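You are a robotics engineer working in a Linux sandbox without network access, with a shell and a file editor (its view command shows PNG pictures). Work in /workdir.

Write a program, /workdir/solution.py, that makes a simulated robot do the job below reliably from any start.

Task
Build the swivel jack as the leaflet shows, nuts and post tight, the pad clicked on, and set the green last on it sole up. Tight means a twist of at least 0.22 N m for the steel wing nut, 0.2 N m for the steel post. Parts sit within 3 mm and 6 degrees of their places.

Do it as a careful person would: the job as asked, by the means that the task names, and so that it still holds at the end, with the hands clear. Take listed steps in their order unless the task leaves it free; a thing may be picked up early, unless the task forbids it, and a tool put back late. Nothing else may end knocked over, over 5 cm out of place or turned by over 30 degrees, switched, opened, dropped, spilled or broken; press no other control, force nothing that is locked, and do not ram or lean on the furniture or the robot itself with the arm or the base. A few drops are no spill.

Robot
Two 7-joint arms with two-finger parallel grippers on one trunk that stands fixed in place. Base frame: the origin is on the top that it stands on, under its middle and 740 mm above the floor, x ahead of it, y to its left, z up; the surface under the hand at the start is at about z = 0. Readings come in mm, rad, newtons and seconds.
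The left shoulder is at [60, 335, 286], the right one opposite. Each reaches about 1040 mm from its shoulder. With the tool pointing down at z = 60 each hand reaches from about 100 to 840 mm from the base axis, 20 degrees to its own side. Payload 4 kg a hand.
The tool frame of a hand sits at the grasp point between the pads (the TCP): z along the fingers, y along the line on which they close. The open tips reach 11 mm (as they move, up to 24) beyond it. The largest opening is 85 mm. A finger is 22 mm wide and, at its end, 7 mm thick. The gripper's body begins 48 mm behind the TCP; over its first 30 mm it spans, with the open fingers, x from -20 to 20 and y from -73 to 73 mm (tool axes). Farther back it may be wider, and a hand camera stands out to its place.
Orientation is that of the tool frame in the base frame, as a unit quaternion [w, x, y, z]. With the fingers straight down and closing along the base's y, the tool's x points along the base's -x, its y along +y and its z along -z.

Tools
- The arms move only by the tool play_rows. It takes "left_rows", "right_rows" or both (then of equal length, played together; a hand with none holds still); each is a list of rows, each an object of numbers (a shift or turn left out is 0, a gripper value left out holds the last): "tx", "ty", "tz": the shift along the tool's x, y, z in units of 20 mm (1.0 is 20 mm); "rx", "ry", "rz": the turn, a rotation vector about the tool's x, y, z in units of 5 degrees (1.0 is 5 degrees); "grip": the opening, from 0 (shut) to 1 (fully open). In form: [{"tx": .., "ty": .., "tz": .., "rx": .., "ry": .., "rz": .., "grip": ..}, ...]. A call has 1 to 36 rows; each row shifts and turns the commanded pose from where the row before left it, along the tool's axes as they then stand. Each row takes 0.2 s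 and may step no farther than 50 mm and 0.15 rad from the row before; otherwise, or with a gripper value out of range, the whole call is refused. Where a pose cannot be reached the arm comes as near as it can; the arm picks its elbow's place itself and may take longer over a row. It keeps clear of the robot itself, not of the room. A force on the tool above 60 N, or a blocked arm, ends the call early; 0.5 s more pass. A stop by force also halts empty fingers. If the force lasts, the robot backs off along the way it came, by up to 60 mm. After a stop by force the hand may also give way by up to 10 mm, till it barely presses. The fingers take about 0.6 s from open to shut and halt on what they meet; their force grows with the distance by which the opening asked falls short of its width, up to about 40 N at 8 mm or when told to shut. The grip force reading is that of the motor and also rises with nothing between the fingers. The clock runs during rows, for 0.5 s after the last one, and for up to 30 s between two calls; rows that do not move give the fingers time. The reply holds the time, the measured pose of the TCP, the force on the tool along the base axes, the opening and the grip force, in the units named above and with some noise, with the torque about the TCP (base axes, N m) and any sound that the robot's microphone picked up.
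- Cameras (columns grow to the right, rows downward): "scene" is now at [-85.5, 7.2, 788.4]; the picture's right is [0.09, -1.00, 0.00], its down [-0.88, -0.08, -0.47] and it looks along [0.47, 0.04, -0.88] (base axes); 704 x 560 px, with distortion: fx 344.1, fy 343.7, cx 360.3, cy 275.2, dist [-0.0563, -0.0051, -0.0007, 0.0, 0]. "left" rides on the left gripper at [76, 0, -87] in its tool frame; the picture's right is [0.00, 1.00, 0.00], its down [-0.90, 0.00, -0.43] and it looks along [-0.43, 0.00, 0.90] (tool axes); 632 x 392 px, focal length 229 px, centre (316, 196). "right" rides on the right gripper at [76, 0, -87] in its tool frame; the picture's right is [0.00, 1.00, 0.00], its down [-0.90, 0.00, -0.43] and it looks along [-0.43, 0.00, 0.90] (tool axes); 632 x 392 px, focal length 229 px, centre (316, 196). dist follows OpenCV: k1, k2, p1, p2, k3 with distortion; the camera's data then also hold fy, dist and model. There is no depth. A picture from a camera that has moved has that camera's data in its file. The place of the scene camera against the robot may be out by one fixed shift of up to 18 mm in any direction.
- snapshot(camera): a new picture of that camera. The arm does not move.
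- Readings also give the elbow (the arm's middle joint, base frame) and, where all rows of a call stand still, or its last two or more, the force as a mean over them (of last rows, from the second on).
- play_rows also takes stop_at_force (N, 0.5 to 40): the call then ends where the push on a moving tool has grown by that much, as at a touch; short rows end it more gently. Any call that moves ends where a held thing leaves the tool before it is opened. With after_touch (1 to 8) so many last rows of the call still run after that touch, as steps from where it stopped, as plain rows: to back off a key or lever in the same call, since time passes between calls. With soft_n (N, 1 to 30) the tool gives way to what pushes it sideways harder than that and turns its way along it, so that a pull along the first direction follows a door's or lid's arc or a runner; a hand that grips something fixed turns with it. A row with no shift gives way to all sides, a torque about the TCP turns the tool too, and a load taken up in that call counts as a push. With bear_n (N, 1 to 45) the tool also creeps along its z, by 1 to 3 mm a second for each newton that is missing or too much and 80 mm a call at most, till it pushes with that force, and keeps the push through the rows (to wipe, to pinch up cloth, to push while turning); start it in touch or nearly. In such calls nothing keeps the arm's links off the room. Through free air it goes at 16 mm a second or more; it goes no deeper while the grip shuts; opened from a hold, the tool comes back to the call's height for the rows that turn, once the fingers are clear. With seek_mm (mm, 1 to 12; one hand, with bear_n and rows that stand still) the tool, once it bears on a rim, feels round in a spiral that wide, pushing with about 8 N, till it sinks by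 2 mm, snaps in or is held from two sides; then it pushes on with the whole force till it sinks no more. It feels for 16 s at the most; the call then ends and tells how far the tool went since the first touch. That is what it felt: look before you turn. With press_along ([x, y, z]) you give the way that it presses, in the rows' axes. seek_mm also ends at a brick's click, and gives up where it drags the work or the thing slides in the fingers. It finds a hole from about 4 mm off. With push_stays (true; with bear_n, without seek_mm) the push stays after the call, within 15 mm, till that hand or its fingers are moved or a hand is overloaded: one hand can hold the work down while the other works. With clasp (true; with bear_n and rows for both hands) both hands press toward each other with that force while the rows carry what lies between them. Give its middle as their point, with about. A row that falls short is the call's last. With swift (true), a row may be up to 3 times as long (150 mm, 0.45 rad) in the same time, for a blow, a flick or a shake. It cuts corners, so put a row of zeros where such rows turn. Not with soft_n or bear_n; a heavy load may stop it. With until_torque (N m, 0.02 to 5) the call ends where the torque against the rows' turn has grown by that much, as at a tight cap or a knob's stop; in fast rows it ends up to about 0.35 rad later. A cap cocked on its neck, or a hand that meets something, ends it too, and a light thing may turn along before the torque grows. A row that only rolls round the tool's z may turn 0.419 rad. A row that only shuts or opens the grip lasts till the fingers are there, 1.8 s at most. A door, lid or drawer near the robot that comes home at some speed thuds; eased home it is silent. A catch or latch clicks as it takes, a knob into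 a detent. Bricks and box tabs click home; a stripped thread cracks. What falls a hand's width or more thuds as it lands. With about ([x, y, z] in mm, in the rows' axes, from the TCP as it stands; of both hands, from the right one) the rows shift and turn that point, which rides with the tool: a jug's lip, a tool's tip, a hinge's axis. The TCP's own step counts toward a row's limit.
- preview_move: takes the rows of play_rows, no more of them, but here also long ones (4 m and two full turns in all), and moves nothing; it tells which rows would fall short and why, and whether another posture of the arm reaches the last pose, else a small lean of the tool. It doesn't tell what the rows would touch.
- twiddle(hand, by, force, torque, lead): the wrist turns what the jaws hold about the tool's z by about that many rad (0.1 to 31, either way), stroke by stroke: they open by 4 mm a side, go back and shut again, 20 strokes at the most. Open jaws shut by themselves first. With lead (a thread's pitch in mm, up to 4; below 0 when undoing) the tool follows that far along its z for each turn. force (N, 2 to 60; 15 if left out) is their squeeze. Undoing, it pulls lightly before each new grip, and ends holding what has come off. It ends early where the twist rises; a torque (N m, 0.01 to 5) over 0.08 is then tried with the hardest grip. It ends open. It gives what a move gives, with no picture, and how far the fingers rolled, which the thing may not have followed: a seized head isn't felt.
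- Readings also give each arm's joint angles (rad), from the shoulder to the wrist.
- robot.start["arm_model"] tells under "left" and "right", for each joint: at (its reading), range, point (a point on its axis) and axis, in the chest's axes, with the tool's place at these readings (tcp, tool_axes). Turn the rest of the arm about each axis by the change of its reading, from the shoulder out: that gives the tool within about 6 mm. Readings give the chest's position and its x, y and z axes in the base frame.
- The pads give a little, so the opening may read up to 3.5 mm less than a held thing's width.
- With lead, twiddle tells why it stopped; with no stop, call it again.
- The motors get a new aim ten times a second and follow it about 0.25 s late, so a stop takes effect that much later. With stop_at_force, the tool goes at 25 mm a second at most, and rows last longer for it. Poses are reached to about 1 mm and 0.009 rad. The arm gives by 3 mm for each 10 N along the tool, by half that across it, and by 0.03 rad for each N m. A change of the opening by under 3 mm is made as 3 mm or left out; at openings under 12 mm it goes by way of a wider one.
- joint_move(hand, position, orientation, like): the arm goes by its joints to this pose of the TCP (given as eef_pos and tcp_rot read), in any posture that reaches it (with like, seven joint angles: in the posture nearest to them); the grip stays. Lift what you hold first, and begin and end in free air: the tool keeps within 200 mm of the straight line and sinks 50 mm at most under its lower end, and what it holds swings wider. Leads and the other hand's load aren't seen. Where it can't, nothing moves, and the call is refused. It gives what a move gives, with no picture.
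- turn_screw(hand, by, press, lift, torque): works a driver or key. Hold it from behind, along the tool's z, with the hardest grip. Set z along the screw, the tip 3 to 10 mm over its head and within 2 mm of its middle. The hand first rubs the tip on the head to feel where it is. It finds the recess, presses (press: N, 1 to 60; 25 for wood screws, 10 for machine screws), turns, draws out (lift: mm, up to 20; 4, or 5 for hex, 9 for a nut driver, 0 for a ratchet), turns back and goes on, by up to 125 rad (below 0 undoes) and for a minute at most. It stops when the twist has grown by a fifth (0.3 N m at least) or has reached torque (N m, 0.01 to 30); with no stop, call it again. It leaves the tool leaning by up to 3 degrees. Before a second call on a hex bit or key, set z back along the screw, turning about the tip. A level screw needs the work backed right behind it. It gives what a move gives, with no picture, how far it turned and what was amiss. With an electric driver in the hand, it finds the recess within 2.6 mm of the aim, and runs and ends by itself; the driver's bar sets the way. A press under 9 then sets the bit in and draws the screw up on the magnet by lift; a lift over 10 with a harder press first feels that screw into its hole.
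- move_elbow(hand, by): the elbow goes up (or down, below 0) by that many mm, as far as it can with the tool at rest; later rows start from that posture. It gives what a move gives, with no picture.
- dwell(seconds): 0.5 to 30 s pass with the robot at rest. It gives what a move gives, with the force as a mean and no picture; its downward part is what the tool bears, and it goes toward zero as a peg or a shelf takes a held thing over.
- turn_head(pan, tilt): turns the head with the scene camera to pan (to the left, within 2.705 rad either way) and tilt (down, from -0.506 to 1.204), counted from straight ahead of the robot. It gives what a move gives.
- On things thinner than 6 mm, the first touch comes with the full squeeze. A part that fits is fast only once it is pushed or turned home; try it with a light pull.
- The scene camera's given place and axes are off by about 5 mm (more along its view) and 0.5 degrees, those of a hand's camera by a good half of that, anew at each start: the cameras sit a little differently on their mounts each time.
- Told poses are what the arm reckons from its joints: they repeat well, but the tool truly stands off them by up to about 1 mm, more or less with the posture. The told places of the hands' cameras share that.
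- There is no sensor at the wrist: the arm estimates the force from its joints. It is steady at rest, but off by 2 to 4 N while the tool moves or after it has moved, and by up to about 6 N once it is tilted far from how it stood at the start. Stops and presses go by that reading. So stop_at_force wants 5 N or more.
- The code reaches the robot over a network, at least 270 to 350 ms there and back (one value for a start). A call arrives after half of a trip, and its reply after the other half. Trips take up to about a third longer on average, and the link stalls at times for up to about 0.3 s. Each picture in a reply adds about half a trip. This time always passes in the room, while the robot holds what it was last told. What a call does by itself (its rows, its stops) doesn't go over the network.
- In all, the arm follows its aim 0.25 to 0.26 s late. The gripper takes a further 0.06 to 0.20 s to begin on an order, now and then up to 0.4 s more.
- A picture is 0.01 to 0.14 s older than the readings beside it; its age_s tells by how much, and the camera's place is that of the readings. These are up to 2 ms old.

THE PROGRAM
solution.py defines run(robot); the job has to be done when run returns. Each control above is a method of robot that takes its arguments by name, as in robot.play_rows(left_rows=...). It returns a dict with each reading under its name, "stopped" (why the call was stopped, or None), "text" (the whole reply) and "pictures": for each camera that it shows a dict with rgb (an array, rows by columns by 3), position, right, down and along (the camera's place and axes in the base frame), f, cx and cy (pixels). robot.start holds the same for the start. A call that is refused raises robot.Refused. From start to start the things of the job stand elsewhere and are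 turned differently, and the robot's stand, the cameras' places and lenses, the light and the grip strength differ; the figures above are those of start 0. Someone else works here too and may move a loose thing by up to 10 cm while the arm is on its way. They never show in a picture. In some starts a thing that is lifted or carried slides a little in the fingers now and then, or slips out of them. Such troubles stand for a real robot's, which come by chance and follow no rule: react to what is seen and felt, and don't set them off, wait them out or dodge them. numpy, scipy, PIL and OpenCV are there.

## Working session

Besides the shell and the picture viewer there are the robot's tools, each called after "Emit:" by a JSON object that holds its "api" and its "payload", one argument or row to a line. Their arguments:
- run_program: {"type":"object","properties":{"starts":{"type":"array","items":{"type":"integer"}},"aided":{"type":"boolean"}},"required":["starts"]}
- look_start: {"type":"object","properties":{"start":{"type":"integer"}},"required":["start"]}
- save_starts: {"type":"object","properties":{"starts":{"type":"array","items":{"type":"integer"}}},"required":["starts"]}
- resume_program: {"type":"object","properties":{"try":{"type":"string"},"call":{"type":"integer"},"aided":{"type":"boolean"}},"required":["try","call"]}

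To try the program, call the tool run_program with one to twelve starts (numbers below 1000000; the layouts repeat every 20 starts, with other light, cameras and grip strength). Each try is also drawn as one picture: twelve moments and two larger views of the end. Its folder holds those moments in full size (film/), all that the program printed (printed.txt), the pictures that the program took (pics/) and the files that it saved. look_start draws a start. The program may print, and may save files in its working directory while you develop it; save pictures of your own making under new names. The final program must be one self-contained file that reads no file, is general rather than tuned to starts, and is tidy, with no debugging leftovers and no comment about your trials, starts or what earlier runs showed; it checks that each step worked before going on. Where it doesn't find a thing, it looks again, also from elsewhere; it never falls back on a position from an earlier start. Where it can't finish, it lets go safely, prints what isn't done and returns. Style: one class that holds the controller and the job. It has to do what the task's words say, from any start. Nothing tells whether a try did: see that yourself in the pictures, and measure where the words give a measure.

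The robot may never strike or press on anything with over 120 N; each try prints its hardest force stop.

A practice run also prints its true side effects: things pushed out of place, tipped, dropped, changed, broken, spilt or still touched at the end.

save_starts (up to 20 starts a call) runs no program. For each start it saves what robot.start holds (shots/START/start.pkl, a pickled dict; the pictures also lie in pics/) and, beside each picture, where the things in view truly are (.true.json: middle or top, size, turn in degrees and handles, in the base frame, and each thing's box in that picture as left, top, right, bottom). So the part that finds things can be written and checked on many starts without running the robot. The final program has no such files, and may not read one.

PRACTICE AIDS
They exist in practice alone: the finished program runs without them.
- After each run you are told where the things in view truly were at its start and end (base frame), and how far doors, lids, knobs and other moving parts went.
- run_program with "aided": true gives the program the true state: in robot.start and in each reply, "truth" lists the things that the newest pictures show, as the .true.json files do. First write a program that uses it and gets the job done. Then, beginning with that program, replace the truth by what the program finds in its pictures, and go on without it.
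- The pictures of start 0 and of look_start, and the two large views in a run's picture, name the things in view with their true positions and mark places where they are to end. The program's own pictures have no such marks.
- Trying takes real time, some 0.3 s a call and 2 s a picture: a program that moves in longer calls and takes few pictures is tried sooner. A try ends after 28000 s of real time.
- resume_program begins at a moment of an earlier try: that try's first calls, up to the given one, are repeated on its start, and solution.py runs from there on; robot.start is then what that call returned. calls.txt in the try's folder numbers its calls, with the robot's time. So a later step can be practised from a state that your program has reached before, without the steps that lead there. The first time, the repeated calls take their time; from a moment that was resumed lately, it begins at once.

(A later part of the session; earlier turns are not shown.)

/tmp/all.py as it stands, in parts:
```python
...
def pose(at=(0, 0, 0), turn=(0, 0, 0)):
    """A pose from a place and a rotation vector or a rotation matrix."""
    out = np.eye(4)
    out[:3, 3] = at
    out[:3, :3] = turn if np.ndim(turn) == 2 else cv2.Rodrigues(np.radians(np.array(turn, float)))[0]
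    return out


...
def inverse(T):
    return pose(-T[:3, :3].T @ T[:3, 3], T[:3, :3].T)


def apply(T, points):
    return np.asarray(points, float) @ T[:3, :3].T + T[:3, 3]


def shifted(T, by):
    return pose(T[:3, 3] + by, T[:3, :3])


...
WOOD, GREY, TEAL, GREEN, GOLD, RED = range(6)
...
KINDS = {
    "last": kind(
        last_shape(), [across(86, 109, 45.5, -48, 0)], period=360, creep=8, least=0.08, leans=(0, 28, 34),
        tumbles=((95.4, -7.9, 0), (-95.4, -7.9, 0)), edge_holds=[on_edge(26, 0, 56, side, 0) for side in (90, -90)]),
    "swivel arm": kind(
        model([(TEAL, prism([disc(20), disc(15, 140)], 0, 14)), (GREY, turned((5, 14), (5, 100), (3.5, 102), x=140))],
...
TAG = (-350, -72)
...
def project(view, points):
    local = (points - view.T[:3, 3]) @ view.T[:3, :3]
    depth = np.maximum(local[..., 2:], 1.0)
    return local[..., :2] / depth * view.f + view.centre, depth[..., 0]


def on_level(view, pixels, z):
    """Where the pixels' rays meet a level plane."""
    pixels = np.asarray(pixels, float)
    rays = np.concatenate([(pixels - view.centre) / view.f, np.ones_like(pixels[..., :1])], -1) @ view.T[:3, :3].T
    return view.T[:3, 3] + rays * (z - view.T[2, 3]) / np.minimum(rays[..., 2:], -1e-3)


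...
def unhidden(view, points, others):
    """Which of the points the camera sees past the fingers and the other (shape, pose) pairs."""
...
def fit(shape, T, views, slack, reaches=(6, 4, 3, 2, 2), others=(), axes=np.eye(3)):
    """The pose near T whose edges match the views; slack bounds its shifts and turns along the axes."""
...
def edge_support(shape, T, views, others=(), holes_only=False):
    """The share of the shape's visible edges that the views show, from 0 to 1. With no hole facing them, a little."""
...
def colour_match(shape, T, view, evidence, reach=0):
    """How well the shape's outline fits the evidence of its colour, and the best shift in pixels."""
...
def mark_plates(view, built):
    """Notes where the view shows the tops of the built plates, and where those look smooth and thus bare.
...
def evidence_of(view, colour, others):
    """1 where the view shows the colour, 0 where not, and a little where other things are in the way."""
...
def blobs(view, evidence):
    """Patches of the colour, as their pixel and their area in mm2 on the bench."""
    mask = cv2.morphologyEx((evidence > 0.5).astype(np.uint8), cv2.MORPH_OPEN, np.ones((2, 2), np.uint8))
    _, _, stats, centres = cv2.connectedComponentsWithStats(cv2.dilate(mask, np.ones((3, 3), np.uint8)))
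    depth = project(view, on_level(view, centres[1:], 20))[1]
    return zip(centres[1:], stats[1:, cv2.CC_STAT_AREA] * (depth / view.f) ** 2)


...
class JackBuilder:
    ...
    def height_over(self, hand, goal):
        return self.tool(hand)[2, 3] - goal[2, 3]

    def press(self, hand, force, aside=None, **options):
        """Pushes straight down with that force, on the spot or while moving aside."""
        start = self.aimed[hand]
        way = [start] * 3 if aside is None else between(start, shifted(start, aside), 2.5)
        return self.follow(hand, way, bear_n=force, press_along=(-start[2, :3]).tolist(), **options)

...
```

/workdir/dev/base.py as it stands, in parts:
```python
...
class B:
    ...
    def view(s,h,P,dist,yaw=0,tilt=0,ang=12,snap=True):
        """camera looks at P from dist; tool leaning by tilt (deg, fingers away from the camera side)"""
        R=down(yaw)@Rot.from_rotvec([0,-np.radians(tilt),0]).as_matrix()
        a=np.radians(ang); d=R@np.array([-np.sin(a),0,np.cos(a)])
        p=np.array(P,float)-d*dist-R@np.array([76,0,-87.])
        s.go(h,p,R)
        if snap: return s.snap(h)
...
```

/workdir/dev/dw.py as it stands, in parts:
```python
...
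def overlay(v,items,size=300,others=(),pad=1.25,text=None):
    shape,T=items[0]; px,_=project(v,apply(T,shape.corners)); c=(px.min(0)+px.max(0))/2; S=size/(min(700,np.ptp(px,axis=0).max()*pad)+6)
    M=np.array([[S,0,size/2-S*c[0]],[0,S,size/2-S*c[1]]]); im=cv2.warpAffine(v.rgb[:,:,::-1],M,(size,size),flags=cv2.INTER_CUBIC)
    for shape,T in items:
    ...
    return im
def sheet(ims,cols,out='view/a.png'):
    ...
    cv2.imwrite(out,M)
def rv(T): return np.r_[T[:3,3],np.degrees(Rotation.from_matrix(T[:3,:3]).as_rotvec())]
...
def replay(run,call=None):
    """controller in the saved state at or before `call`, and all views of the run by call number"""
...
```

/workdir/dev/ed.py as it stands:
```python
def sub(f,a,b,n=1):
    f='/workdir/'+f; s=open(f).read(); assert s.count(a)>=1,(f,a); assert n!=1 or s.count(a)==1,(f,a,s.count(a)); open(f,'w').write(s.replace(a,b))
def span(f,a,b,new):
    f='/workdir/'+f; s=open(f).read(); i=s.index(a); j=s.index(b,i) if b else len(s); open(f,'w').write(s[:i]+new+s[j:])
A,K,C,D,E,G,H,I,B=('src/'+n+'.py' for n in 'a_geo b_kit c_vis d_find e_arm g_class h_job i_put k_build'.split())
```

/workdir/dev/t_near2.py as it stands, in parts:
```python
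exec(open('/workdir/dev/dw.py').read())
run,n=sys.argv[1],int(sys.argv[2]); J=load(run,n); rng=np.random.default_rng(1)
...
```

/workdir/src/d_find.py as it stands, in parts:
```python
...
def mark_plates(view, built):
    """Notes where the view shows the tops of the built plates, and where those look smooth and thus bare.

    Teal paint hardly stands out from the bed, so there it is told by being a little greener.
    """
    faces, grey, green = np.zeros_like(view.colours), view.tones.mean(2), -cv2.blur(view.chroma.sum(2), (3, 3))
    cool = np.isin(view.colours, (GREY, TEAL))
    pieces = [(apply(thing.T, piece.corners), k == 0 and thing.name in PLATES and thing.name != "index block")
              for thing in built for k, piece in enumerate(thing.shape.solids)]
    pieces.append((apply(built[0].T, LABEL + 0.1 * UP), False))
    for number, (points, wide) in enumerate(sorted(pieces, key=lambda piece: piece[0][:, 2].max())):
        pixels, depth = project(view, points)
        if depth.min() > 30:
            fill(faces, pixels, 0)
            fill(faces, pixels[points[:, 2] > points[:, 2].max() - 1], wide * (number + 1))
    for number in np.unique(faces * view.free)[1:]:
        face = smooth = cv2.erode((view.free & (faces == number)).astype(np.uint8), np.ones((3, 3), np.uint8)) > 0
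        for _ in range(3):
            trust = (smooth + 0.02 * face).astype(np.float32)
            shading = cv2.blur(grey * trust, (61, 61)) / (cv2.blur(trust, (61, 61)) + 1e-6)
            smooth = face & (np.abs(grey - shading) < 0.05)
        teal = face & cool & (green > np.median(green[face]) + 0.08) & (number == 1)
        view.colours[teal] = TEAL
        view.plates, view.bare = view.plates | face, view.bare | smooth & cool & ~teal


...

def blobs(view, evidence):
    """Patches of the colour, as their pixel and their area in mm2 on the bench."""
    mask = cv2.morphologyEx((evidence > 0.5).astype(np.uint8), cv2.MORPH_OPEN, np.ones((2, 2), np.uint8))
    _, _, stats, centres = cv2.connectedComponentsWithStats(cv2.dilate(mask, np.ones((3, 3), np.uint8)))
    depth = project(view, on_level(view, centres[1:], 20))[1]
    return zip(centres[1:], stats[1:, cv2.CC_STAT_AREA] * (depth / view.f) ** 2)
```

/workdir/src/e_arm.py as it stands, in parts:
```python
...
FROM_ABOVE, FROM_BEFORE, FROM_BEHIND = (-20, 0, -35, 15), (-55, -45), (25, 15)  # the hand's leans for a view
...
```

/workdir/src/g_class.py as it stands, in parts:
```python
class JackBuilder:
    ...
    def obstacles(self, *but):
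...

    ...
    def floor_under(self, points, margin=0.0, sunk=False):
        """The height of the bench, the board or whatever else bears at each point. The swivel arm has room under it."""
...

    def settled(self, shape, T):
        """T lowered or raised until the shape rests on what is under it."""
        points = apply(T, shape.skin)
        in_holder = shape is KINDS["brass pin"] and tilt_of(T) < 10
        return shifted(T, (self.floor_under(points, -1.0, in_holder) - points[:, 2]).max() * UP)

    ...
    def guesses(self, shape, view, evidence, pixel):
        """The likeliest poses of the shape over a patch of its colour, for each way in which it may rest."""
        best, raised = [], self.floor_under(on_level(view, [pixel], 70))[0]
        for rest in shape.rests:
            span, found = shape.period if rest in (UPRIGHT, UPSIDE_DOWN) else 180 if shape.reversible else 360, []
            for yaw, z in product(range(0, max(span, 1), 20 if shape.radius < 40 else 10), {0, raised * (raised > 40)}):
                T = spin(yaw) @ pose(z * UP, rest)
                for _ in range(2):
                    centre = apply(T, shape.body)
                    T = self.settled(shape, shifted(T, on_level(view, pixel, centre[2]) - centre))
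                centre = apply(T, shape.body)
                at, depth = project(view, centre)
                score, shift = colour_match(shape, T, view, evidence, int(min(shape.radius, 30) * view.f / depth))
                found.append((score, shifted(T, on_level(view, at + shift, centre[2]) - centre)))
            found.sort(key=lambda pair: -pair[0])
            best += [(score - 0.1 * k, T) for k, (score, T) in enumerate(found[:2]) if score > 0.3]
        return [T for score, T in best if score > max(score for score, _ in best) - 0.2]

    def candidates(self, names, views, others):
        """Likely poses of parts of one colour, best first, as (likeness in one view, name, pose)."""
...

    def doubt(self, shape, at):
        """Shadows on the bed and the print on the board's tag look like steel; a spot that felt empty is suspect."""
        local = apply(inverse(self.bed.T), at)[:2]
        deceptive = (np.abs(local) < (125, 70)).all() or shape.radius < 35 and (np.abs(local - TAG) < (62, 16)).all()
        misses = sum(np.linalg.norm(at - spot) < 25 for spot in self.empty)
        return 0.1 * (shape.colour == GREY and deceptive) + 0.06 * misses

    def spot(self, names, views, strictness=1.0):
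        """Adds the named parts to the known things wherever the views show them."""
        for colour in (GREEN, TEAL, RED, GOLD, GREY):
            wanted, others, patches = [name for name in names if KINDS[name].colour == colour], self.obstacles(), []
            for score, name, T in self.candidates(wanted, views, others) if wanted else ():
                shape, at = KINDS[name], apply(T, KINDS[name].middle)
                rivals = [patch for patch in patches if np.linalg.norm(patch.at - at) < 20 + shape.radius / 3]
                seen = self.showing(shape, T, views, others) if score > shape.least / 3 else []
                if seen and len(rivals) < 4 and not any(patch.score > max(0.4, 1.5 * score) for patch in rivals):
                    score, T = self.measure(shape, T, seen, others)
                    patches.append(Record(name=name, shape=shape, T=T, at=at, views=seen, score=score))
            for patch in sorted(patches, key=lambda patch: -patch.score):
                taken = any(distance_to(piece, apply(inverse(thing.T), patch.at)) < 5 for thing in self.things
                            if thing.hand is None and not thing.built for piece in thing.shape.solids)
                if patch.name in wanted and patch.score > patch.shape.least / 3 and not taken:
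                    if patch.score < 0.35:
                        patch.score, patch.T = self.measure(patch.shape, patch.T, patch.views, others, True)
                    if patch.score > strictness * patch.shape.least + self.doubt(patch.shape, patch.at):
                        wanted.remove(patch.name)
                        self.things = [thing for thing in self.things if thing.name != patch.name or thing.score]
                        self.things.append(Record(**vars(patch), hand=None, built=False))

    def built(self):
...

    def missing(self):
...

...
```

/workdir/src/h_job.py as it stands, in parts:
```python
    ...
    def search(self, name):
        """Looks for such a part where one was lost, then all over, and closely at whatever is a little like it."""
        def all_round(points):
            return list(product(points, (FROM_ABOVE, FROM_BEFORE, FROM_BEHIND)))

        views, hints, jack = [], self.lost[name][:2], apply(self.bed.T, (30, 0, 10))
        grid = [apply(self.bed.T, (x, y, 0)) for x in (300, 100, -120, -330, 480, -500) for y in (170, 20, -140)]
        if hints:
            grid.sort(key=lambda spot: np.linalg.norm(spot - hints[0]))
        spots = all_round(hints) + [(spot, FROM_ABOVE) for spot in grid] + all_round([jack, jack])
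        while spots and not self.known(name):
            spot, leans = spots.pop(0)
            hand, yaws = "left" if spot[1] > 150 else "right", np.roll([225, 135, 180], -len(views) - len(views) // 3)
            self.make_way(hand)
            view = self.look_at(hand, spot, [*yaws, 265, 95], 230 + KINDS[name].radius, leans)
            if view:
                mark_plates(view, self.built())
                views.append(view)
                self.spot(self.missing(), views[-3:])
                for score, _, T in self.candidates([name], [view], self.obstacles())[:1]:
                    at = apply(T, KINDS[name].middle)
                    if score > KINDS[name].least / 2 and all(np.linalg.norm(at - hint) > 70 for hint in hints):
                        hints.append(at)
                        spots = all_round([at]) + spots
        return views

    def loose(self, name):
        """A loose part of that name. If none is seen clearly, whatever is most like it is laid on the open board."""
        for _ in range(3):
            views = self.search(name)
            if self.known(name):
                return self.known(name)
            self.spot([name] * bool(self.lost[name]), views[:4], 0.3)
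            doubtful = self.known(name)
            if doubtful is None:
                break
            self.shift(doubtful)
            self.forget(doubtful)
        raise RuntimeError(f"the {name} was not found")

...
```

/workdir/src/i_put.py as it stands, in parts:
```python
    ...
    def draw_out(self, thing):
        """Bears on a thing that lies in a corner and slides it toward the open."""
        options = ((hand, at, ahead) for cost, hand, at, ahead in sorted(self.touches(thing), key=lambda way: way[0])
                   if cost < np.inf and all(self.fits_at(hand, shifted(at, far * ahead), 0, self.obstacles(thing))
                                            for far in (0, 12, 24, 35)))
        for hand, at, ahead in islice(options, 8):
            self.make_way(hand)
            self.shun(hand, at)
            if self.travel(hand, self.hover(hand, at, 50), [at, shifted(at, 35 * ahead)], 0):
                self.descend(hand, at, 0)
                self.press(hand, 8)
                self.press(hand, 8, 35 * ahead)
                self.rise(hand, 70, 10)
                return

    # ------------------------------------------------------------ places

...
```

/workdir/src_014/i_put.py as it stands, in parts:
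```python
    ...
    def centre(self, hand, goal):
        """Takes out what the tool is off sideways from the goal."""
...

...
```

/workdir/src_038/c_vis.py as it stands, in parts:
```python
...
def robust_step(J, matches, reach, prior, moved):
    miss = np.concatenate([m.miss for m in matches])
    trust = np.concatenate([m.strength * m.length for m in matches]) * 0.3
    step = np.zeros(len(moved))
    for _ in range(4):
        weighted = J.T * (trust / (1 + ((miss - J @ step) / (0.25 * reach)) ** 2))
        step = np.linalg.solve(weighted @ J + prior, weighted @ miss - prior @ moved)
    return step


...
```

Emit:
{"api": "run_program", "payload": {
  "starts": [60,61,66,67],
  "aided": true
}}

```text
start 60: the program ran to its end; ended at 1014 s after 464 calls; force stops 0; side effects: none; picture: runs/040_start60/film.png
truly, at the start (base frame, mm): spindle foot middle [253.0, 258.0, 40.0], turned -90.0 degrees; steel washer middle [223.0, 435.0, 22.0], turned -90.0 degrees; steel washer middle [273.0, 435.0, 22.0], turned -90.0 degrees; index block middle [284.0, 389.0, 25.0], turned 85.0 degrees; brass bearing ring middle [174.0, -301.0, 16.0], turned -48.0 degrees; swivel arm middle [398.0, 169.0, 63.0], turned 105.0 degrees; black collar middle [276.0, -253.0, 16.0], turned 170.0 degrees; brass last pin middle [438.0, -127.0, 33.0], turned -90.0 degrees; red index pin middle [484.0, -180.0, 26.0], turned 165.0 degrees; long toe sleeve middle [491.0, -234.0, 29.0], turned 31.0 degrees; yellow spacer middle [233.0, -118.0, 17.0], turned -162.0 degrees; yellow spacer middle [334.0, -100.0, 17.0], turned -7.0 degrees; toe saddle middle [447.0, -74.0, 23.0], turned -14.0 degrees; green last middle [441.0, 410.0, 66.0], turned 121.0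 degrees; steel wing nut middle [184.0, -101.0, 21.0], turned 176.0 degrees; steel wing nut middle [342.0, -334.0, 21.0], turned -126.0 degrees
truly, at the end (base frame, mm): spindle foot middle [251.0, 132.0, 52.0], turned -90.0 degrees; steel washer middle [223.0, 435.0, 22.0], turned -90.0 degrees; steel washer middle [273.0, 435.0, 22.0], turned -90.0 degrees; index block middle [251.0, 45.0, 37.0], turned 90.0 degrees; brass bearing ring middle [174.0, -301.0, 16.0], turned -48.0 degrees; swivel arm middle [398.0, 169.0, 63.0], turned 105.0 degrees; black collar middle [276.0, -253.0, 16.0], turned 170.0 degrees; brass last pin middle [438.0, -127.0, 33.0], turned -90.0 degrees; red index pin middle [484.0, -180.0, 26.0], turned 165.0 degrees; long toe sleeve middle [386.0, 3.0, 41.0], turned 53.0 degrees; yellow spacer middle [233.0, -118.0, 17.0], turned -162.0 degrees; yellow spacer middle [334.0, -100.0, 17.0], turned -7.0 degrees; toe saddle middle [447.0, -74.0, 23.0], turned -14.0 degrees; green last middle [441.0, 410.0, 66.0], turned 121.0 degrees; steel wing nut middle [180.0, -101.0, 20.0], turned 176.0 degrees; steel wing nut middle [341.0, -336.0, 20.0], turned -126.0 degrees
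  return _methods._mean(a, axis=axis, dtype=dtype,
  ret = ret.dtype.type(ret / rcount)
g(*a,**k); extra=''
  File "solution.py", line 2144, in fit_part
    thing, plan = self.fetch(name, place)
                  ~~~~~~~~~~^^^^^^^^^^^^^
  File "solution.py", line 2139, in fetch
    raise RuntimeError(f"the {name} could not be picked up")
RuntimeError: the sleeve could not be picked up

start 61: the program ran to its end; ended at 657 s after 333 calls; force stops 0; side effects: none; picture: runs/040_start61/film.png
truly, at the start (base frame, mm): spindle foot middle [253.0, 408.0, 40.0], turned -90.0 degrees; steel washer middle [223.0, 585.0, 22.0], turned -90.0 degrees; steel washer middle [273.0, 585.0, 22.0], turned -90.0 degrees; index block middle [191.0, 535.0, 25.0], turned 109.0 degrees; brass bearing ring middle [189.0, -191.0, 16.0], turned 155.0 degrees; swivel arm middle [415.0, 213.0, 63.0], turned 93.0 degrees; black collar middle [171.0, -39.0, 16.0], turned -178.0 degrees; brass last pin middle [438.0, 23.0, 33.0], turned -90.0 degrees; red index pin middle [384.0, -153.0, 21.0], turned 61.0 degrees; long toe sleeve middle [404.0, -23.0, 41.0], turned 28.0 degrees; yellow spacer middle [253.0, -52.0, 17.0], turned -32.0 degrees; yellow spacer middle [20.0, 110.0, 5.0], turned -37.0 degrees; toe saddle middle [416.0, -83.0, 23.0], turned 39.0 degrees; green last middle [469.0, 516.0, 66.0], turned -14.0 degrees; steel wing nut middle [288.0, -167.0, 21.0], turned 27.0 degrees; steel wing nut middle [309.0, -3.0, 21.0], turned -1.0 degrees
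truly, at the end (base frame, mm): spindle foot middle [251.0, 283.0, 52.0], turned -90.0 degrees; steel washer middle [273.0, 585.0, 22.0], turned -90.0 degrees; index block middle [251.0, 195.0, 37.0], turned 90.0 degrees; brass bearing ring middle [250.0, 283.0, 46.0], turned 111.0 degrees; swivel arm middle [250.0, 215.0, 101.0], turned -90.0 degrees; black collar middle [222.0, 230.0, 28.0], turned 166.0 degrees; brass last pin middle [438.0, 23.0, 33.0], turned -90.0 degrees; red index pin middle [251.0, 195.0, 60.0], turned 101.0 degrees; long toe sleeve middle [350.0, 169.0, 28.0], turned 86.0 degrees; yellow spacer middle [253.0, -52.0, 17.0], turned -32.0 degrees; yellow spacer middle [20.0, 110.0, 5.0], turned -37.0 degrees; toe saddle middle [288.0, 231.0, 35.0], turned 39.0 degrees; green last middle [469.0, 516.0, 66.0], turned -14.0 degrees; steel wing nut middle [286.0, -169.0, 20.0], turned 27.0 degrees; steel wing nut middle [306.0, -3.0, 20.0], turned -1.0 degrees; steel post middle [256.0, 17.0, 26.0], turned -29.0 degrees
in fit_part
    thing, plan = self.fetch(name, place)
                  ~~~~~~~~~~^^^^^^^^^^^^^
  File "solution.py", line 2122, in fetch
    thing = self.loose(name)
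  File "solution.py", line 1250, in loose
    raise RuntimeError(f"the {name} was not found")
RuntimeError: the collar was not found

start 66: the program ran to its end; ended at 947 s after 453 calls; force stops 0; side effects: none; picture: runs/040_start66/film.png
truly, at the start (base frame, mm): spindle foot middle [303.0, 308.0, 40.0], turned -90.0 degrees; steel washer middle [273.0, 485.0, 22.0], turned -90.0 degrees; steel washer middle [323.0, 485.0, 22.0], turned -90.0 degrees; index block middle [452.0, 281.0, 25.0], turned -102.0 degrees; brass bearing ring middle [119.0, -194.0, 4.0], turned 24.0 degrees; swivel arm middle [428.0, 133.0, 63.0], turned -99.0 degrees; black collar middle [334.0, -95.0, 16.0], turned 118.0 degrees; brass last pin middle [488.0, -77.0, 33.0], turned -90.0 degrees; red index pin middle [461.0, -268.0, 21.0], turned 82.0 degrees; long toe sleeve middle [419.0, -166.0, 41.0], turned -69.0 degrees; yellow spacer middle [273.0, -94.0, 17.0], turned 101.0 degrees; yellow spacer middle [107.0, 37.0, 5.0], turned 67.0 degrees; toe saddle middle [436.0, -87.0, 23.0], turned -27.0 degrees; green last middle [518.0, 468.0, 66.0], turned 81.0 degrees; steel wing nut middle [200.0, 21.0, 9.0], turned -45.0 degrees; steel wing nut middle [339.0, -274.0, 21.0], turned -58.0 degrees
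truly, at the end (base frame, mm): spindle foot middle [300.0, 183.0, 52.0], turned -90.0 degrees; steel washer middle [273.0, 485.0, 22.0], turned -90.0 degrees; steel washer middle [323.0, 485.0, 22.0], turned -90.0 degrees; index block middle [301.0, 95.0, 37.0], turned -90.0 degrees; brass bearing ring middle [119.0, -194.0, 4.0], turned 24.0 degrees; swivel arm middle [428.0, 133.0, 63.0], turned -99.0 degrees; black collar middle [334.0, -95.0, 16.0], turned 118.0 degrees; brass last pin middle [488.0, -77.0, 33.0], turned -90.0 degrees; red index pin middle [461.0, -267.0, 21.0], turned 82.0 degrees; long toe sleeve middle [376.0, -186.0, 41.0], turned -67.0 degrees; yellow spacer middle [273.0, -94.0, 17.0], turned 101.0 degrees; yellow spacer middle [107.0, 37.0, 5.0], turned 67.0 degrees; toe saddle middle [436.0, -87.0, 23.0], turned -27.0 degrees; green last middle [518.0, 468.0, 66.0], turned 81.0 degrees; steel wing nut middle [200.0, 21.0, 9.0], turned -45.0 degrees; steel wing nut middle [337.0, -272.0, 20.0], turned -58.0 degrees
  return _methods._mean(a, axis=axis, dtype=dtype,
  ret = ret.dtype.type(ret / rcount)
g(*a,**k); extra=''
  File "solution.py", line 2144, in fit_part
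    thing, plan = self.fetch(name, place)
                  ~~~~~~~~~~^^^^^^^^^^^^^
  File "solution.py", line 2139, in fetch
    raise RuntimeError(f"the {name} could not be picked up")
RuntimeError: the sleeve could not be picked up

start 67: the program ran to its end; ended at 1028 s after 480 calls; force stops 0; side effects: none; picture: runs/040_start67/film.png
truly, at the start (base frame, mm): spindle foot middle [303.0, 308.0, 40.0], turned -90.0 degrees; steel washer middle [273.0, 485.0, 22.0], turned -90.0 degrees; steel washer middle [323.0, 485.0, 22.0], turned -90.0 degrees; index block middle [294.0, 551.0, 20.0], turned -111.0 degrees; brass bearing ring middle [219.0, -253.0, 16.0], turned -170.0 degrees; swivel arm middle [472.0, 150.0, 63.0], turned -97.0 degrees; black collar middle [339.0, -246.0, 16.0], turned 148.0 degrees; brass last pin middle [488.0, -77.0, 33.0], turned -90.0 degrees; red index pin middle [415.0, 4.0, 21.0], turned 166.0 degrees; long toe sleeve middle [430.0, -115.0, 41.0], turned -136.0 degrees; yellow spacer middle [344.0, -39.0, 17.0], turned -4.0 degrees; yellow spacer middle [204.0, -63.0, 5.0], turned -145.0 degrees; toe saddle middle [486.0, -265.0, 23.0], turned -35.0 degrees; green last middle [424.0, 480.0, 66.0], turned 93.0 degrees; steel wing nut middle [156.0, -126.0, 8.0], turned -112.0 degrees; steel wing nut middle [265.0, -58.0, 20.0], turned 36.0 degrees
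truly, at the end (base frame, mm): spindle foot middle [302.0, 183.0, 52.0], turned -90.0 degrees; index block middle [301.0, 95.0, 37.0], turned -90.0 degrees; brass bearing ring middle [219.0, -253.0, 16.0], turned -170.0 degrees; swivel arm middle [472.0, 150.0, 63.0], turned -97.0 degrees; black collar middle [339.0, -246.0, 16.0], turned 148.0 degrees; brass last pin middle [488.0, -77.0, 33.0], turned -90.0 degrees; red index pin middle [415.0, 4.0, 21.0], turned 166.0 degrees; long toe sleeve middle [283.0, -156.0, 41.0], turned -128.0 degrees; yellow spacer middle [344.0, -39.0, 17.0], turned -4.0 degrees; yellow spacer middle [204.0, -63.0, 5.0], turned -145.0 degrees; toe saddle middle [486.0, -265.0, 23.0], turned -35.0 degrees; green last middle [424.0, 480.0, 66.0], turned 93.0 degrees; steel wing nut middle [156.0, -126.0, 8.0], turned -112.0 degrees; steel wing nut middle [265.0, -58.0, 20.0], turned 36.0 degrees; steel post middle [182.0, -142.0, 13.0], turned -91.0 degrees; rubber toe pad middle [436.0, -57.0, 18.0], turned 174.0 degrees
g(*a,**k); extra=''
  File "solution.py", line 2144, in fit_part
    thing, plan = self.fetch(name, place)
                  ~~~~~~~~~~^^^^^^^^^^^^^
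  File "solution.py", line 2139, in fetch
    raise RuntimeError(f"the {name} could not be picked up")
RuntimeError: the sleeve could not be picked up
```

```bash
cd /workdir && grep "=====" runs/040_start61/log.txt | tail -1; cat > /tmp/t1.py <<'E'
exec(open('/workdir/dev/dw.py').read())
ims=[]
for run,n0,xy in (('040_start61',215,(222,230)),):
    J,V=replay(run,n0+25)
    T=pose((*xy,24)); S=KINDS['collar']; k=0
    for n,v in V.items():
        if n<n0 or v.hand=='scene': continue
        O=[(s,t) for s,t in J.obstacles() if s is not S]
        sh=unhidden(v,apply(T,S.skin[::7]),O).mean()
        if sh>0.5 and k<8:
            k+=1; mark_plates(v,J.built()); ev=evidence_of(v,GREY,O); T2=fit(S,T,[v],(2,2,.1,.1,.1,1),(3,2,2),O)
            c=J.candidates(['collar'],[v],O)[:2]
            print(n,v.hand,round(sh,2),'col',round(colour_match(S,T2,v,ev,1)[0],2),'edge',round(edge_support(S,T2,[v],O),2),[(round(float(s),2),rv(t)[:3]) for s,_,t in c])
            ims.append(overlay(v,[(S,T2)],160,O,pad=2.5))
            w=Record(**vars(v)); w.rgb=np.dstack([ev*255,(v.colours==TEAL)*255,v.bare*255]).astype('u1'); ims.append(overlay(w,[(S,T2)],160,O,pad=2.5))
    del V
sheet(ims,8)
E
python3 /tmp/t1.py 2>/dev/null
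```

```text
===== fit_part index pin done at call 218 t 427.5
218 right 0.77 col 0.46 edge 0.46 [(0.07, array([229. , 235.4,  64.1])), (0.07, array([222.3, 232.1,  39.9]))]
228 left 0.86 col 0.07 edge 0.22 [(0.06, array([224. , 239.8,  49.9])), (0.06, array([225.8, 222.3,  39.9]))]
231 left 0.86 col 0.6 edge 0.3 [(0.05, array([222.6, 252. ,  49.9])), (0.03, array([328.1, 160.3,  27.7]))]
245 right 0.64 col 0.46 edge 0.5 [(0.22, array([222.2, 231.1,  24.1])), (0.08, array([224.8, 227.3,  39.9]))]
318 left 0.55 col 0.35 edge 0.33 [(0.05, array([215.5, 225.6,  39.9])), (0.03, array([214.4, 229.8,  39.9]))]
327 left 0.55 col 0.36 edge 0.33 [(0.05, array([215.6, 225.3,  39.9])), (0.02, array([278.1, 163.1,  53.7]))]
```

View /workdir/view/a.png

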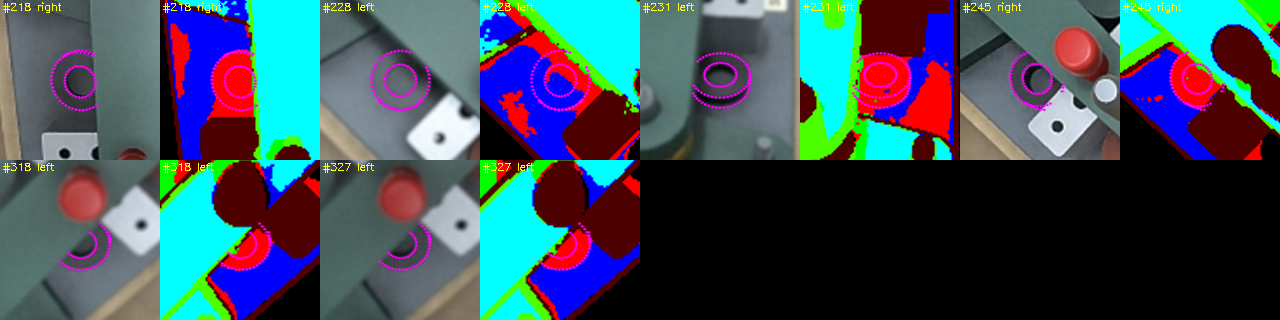

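```bash
cd /workdir && grep -n "FROM_BEFORE\|def doubt\|def blobs\|share=" src/*.py | cut -c1-120 && python3 - <<'E'
exec(open('/workdir/dev/ed.py').read())
span(D,"def blobs(view, evidence):",None,'''def blobs(view, evidence):
    """Patches of the colour, as their pixel and their area in mm2 on the bench.

    On the plates a patch runs together with the shadows, so there its thickest parts count as patches too.
    """
    mask = cv2.morphologyEx((evidence > 0.5).astype(np.uint8), cv2.MORPH_OPEN, np.ones((2, 2), np.uint8))
    mask = cv2.dilate(mask, np.ones((3, 3), np.uint8))
    _, _, stats, centres = cv2.connectedComponentsWithStats(mask)
    thick = cv2.GaussianBlur(cv2.distanceTransform(mask * view.plates, cv2.DIST_L2, 5), (0, 0), 2)
    cores = (thick > 3) & (thick == cv2.dilate(thick, np.ones((21, 21), np.uint8)))
    pixels = np.vstack([centres[1:], np.argwhere(cores)[:, ::-1]])
    areas = np.r_[stats[1:, cv2.CC_STAT_AREA], 6 * thick[cores] ** 2]
    return zip(pixels, areas * (project(view, on_level(view, pixels, 20))[1] / view.f) ** 2)


''')
sub(D,'''        teal = face & cool & (green > np.median(green[face]) + 0.08) & (number == 1)
        view.colours[teal] = TEAL
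        view.plates, view.bare = view.plates | face, view.bare | smooth & cool & ~teal
''','''        if number == 1 and face.any():
            teal = face & cool & (green > np.median(green[face]) + 0.08)
            view.colours[teal], smooth[teal] = TEAL, False
        view.plates, view.bare = view.plates | face, view.bare | smooth & cool
''')
sub(G,'''    def settled(self, shape, T):
        """T lowered or raised until the shape rests on what is under it."""
        points = apply(T, shape.skin)
''','''    def settled(self, shape, T, spread=1.0):
        """T lowered or raised until the shape, or that share of its spread, rests on what is under it."""
        middle = apply(T, shape.middle)
        points = middle + (apply(T, shape.skin) - middle) * (spread, spread, 1)
''')
sub(G,"self.floor_under(points, -1.0, in_holder)","self.floor_under(points, -2.5, in_holder)")
sub(G,"T = self.settled(shape, shifted(T, on_level(view, pixel, centre[2]) - centre))","T = self.settled(shape, shifted(T, on_level(view, pixel, centre[2]) - centre), 0.4)")
span(G,"    def doubt(self, shape, at):","    def spot(",'''    def bar(self, shape, at, strictness):
        """The likeness that a part needs to count as seen there.

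        Shadows on the bed and the print on the board's tag look like steel, and a spot that felt empty is suspect.
        """
        local = apply(inverse(self.bed.T), at)[:2]
        deceptive = (np.abs(local) < (125, 70)).all() or shape.radius < 35 and (np.abs(local - TAG) < (62, 16)).all()
        misses = sum(np.linalg.norm(at - spot) < 25 for spot in self.empty)
        return strictness * (shape.least + 0.1 * (shape.colour == GREY and deceptive)) + 0.06 * misses

''')
sub(G,"if patch.score > strictness * patch.shape.least + self.doubt(patch.shape, patch.at):","if patch.score > self.bar(patch.shape, patch.at, strictness):")
sub(H,"spots = all_round(hints) + [(spot, FROM_ABOVE) for spot in grid] + all_round([jack, jack])","spots = all_round([*hints, jack, jack]) + [(spot, FROM_ABOVE) for spot in grid]")
sub(H,"views[:4], 0.3)","views[:9], 0.3)")
sub(H,'''        for _ in range(3):
            views = self.search(name)''','''        for _ in range(4):
            views = self.search(name)''')
sub(I,'''                self.press(hand, 8)
                self.press(hand, 8, 35 * ahead)
''','''                self.press(hand, 8)
                if self.height_over(hand, at) > -0.6 * np.ptp(apply(thing.T, thing.shape.corners)[:, 2]):
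                    self.press(hand, 8, 35 * ahead)
                else:
                    self.empty.append(apply(thing.T, thing.shape.middle))
''')
E
cat >> /tmp/t1.py <<'E'
J,V=replay('040_start61',240); J.things=[t for t in J.things if t.name not in('collar','pad','saddle','sleeve')]
vs=[V[n] for n in (228,231,245,318,327)]+[v for n,v in V.items() if 222<n<245 and v.hand!='scene' and n not in(228,231)]
for v in vs: mark_plates(v,J.built())
J.spot(J.missing(),vs); print([(t.name,round(t.score,2),rv(t.T)) for t in J.things[-4:]])
J.spot(['collar'],vs,.3); print([(t.name,round(t.score,2),rv(t.T)) for t in J.things[-1:]])
E
python3 /tmp/t1.py
```

```text
src/d_find.py:111:def blobs(view, evidence):
src/e_arm.py:10:FROM_ABOVE, FROM_BEFORE, FROM_BEHIND = (-20, 0, -35, 15), (-55, -45), (25, 15)  # the hand's leans for a
src/g_class.py:316:    def doubt(self, shape, at):
src/h_job.py:55:            return list(product(points, (FROM_ABOVE, FROM_BEFORE, FROM_BEHIND)))
218 right 0.77 col 0.46 edge 0.46 [(0.21, array([221.9, 230.9,  24.1])), (0.21, array([221.9, 230.7,  24.1]))]
228 left 0.86 col 0.07 edge 0.22 [(0.06, array([225.2, 238.5,  39.9])), (0.06, array([224. , 239.8,  49.9]))]
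231 left 0.86 col 0.6 edge 0.3 [(0.12, array([221.9, 235.5,  24.1])), (0.06, array([223.7, 251.1,  49.9]))]
245 right 0.64 col 0.46 edge 0.5 [(0.24, array([222.2, 231.1,  24.1])), (0.22, array([222.2, 231.1,  24.1]))]
318 left 0.55 col 0.35 edge 0.33 [(0.06, array([215.5, 225.7,  39.9])), (0.05, array([215.5, 225.6,  39.9]))]
327 left 0.55 col 0.36 edge 0.33 [(0.05, array([215.5, 225.3,  39.9])), (0.05, array([215.6, 225.3,  39.9]))]
[('wing nut', np.float64(0.32), array([ 282. , -159.5,   20.2,   91.8,    6.7,   36.2])), ('index block', np.float64(0.31), array([251.5, 195.9,  24.1,   0. ,  -0. ,  90.1])), ('saddle', np.float64(0.24), array([286.5, 229.8,  26. ,  -1. ,   8.7,  -2.1])), ('pad', np.float64(0.23), array([229.3, 160.7,  26.5,   5.2,   6.3,  -0.5]))]
[('pad', np.float64(0.23), array([229.3, 160.7,  26.5,   5.2,   6.3,  -0.5]))]
```

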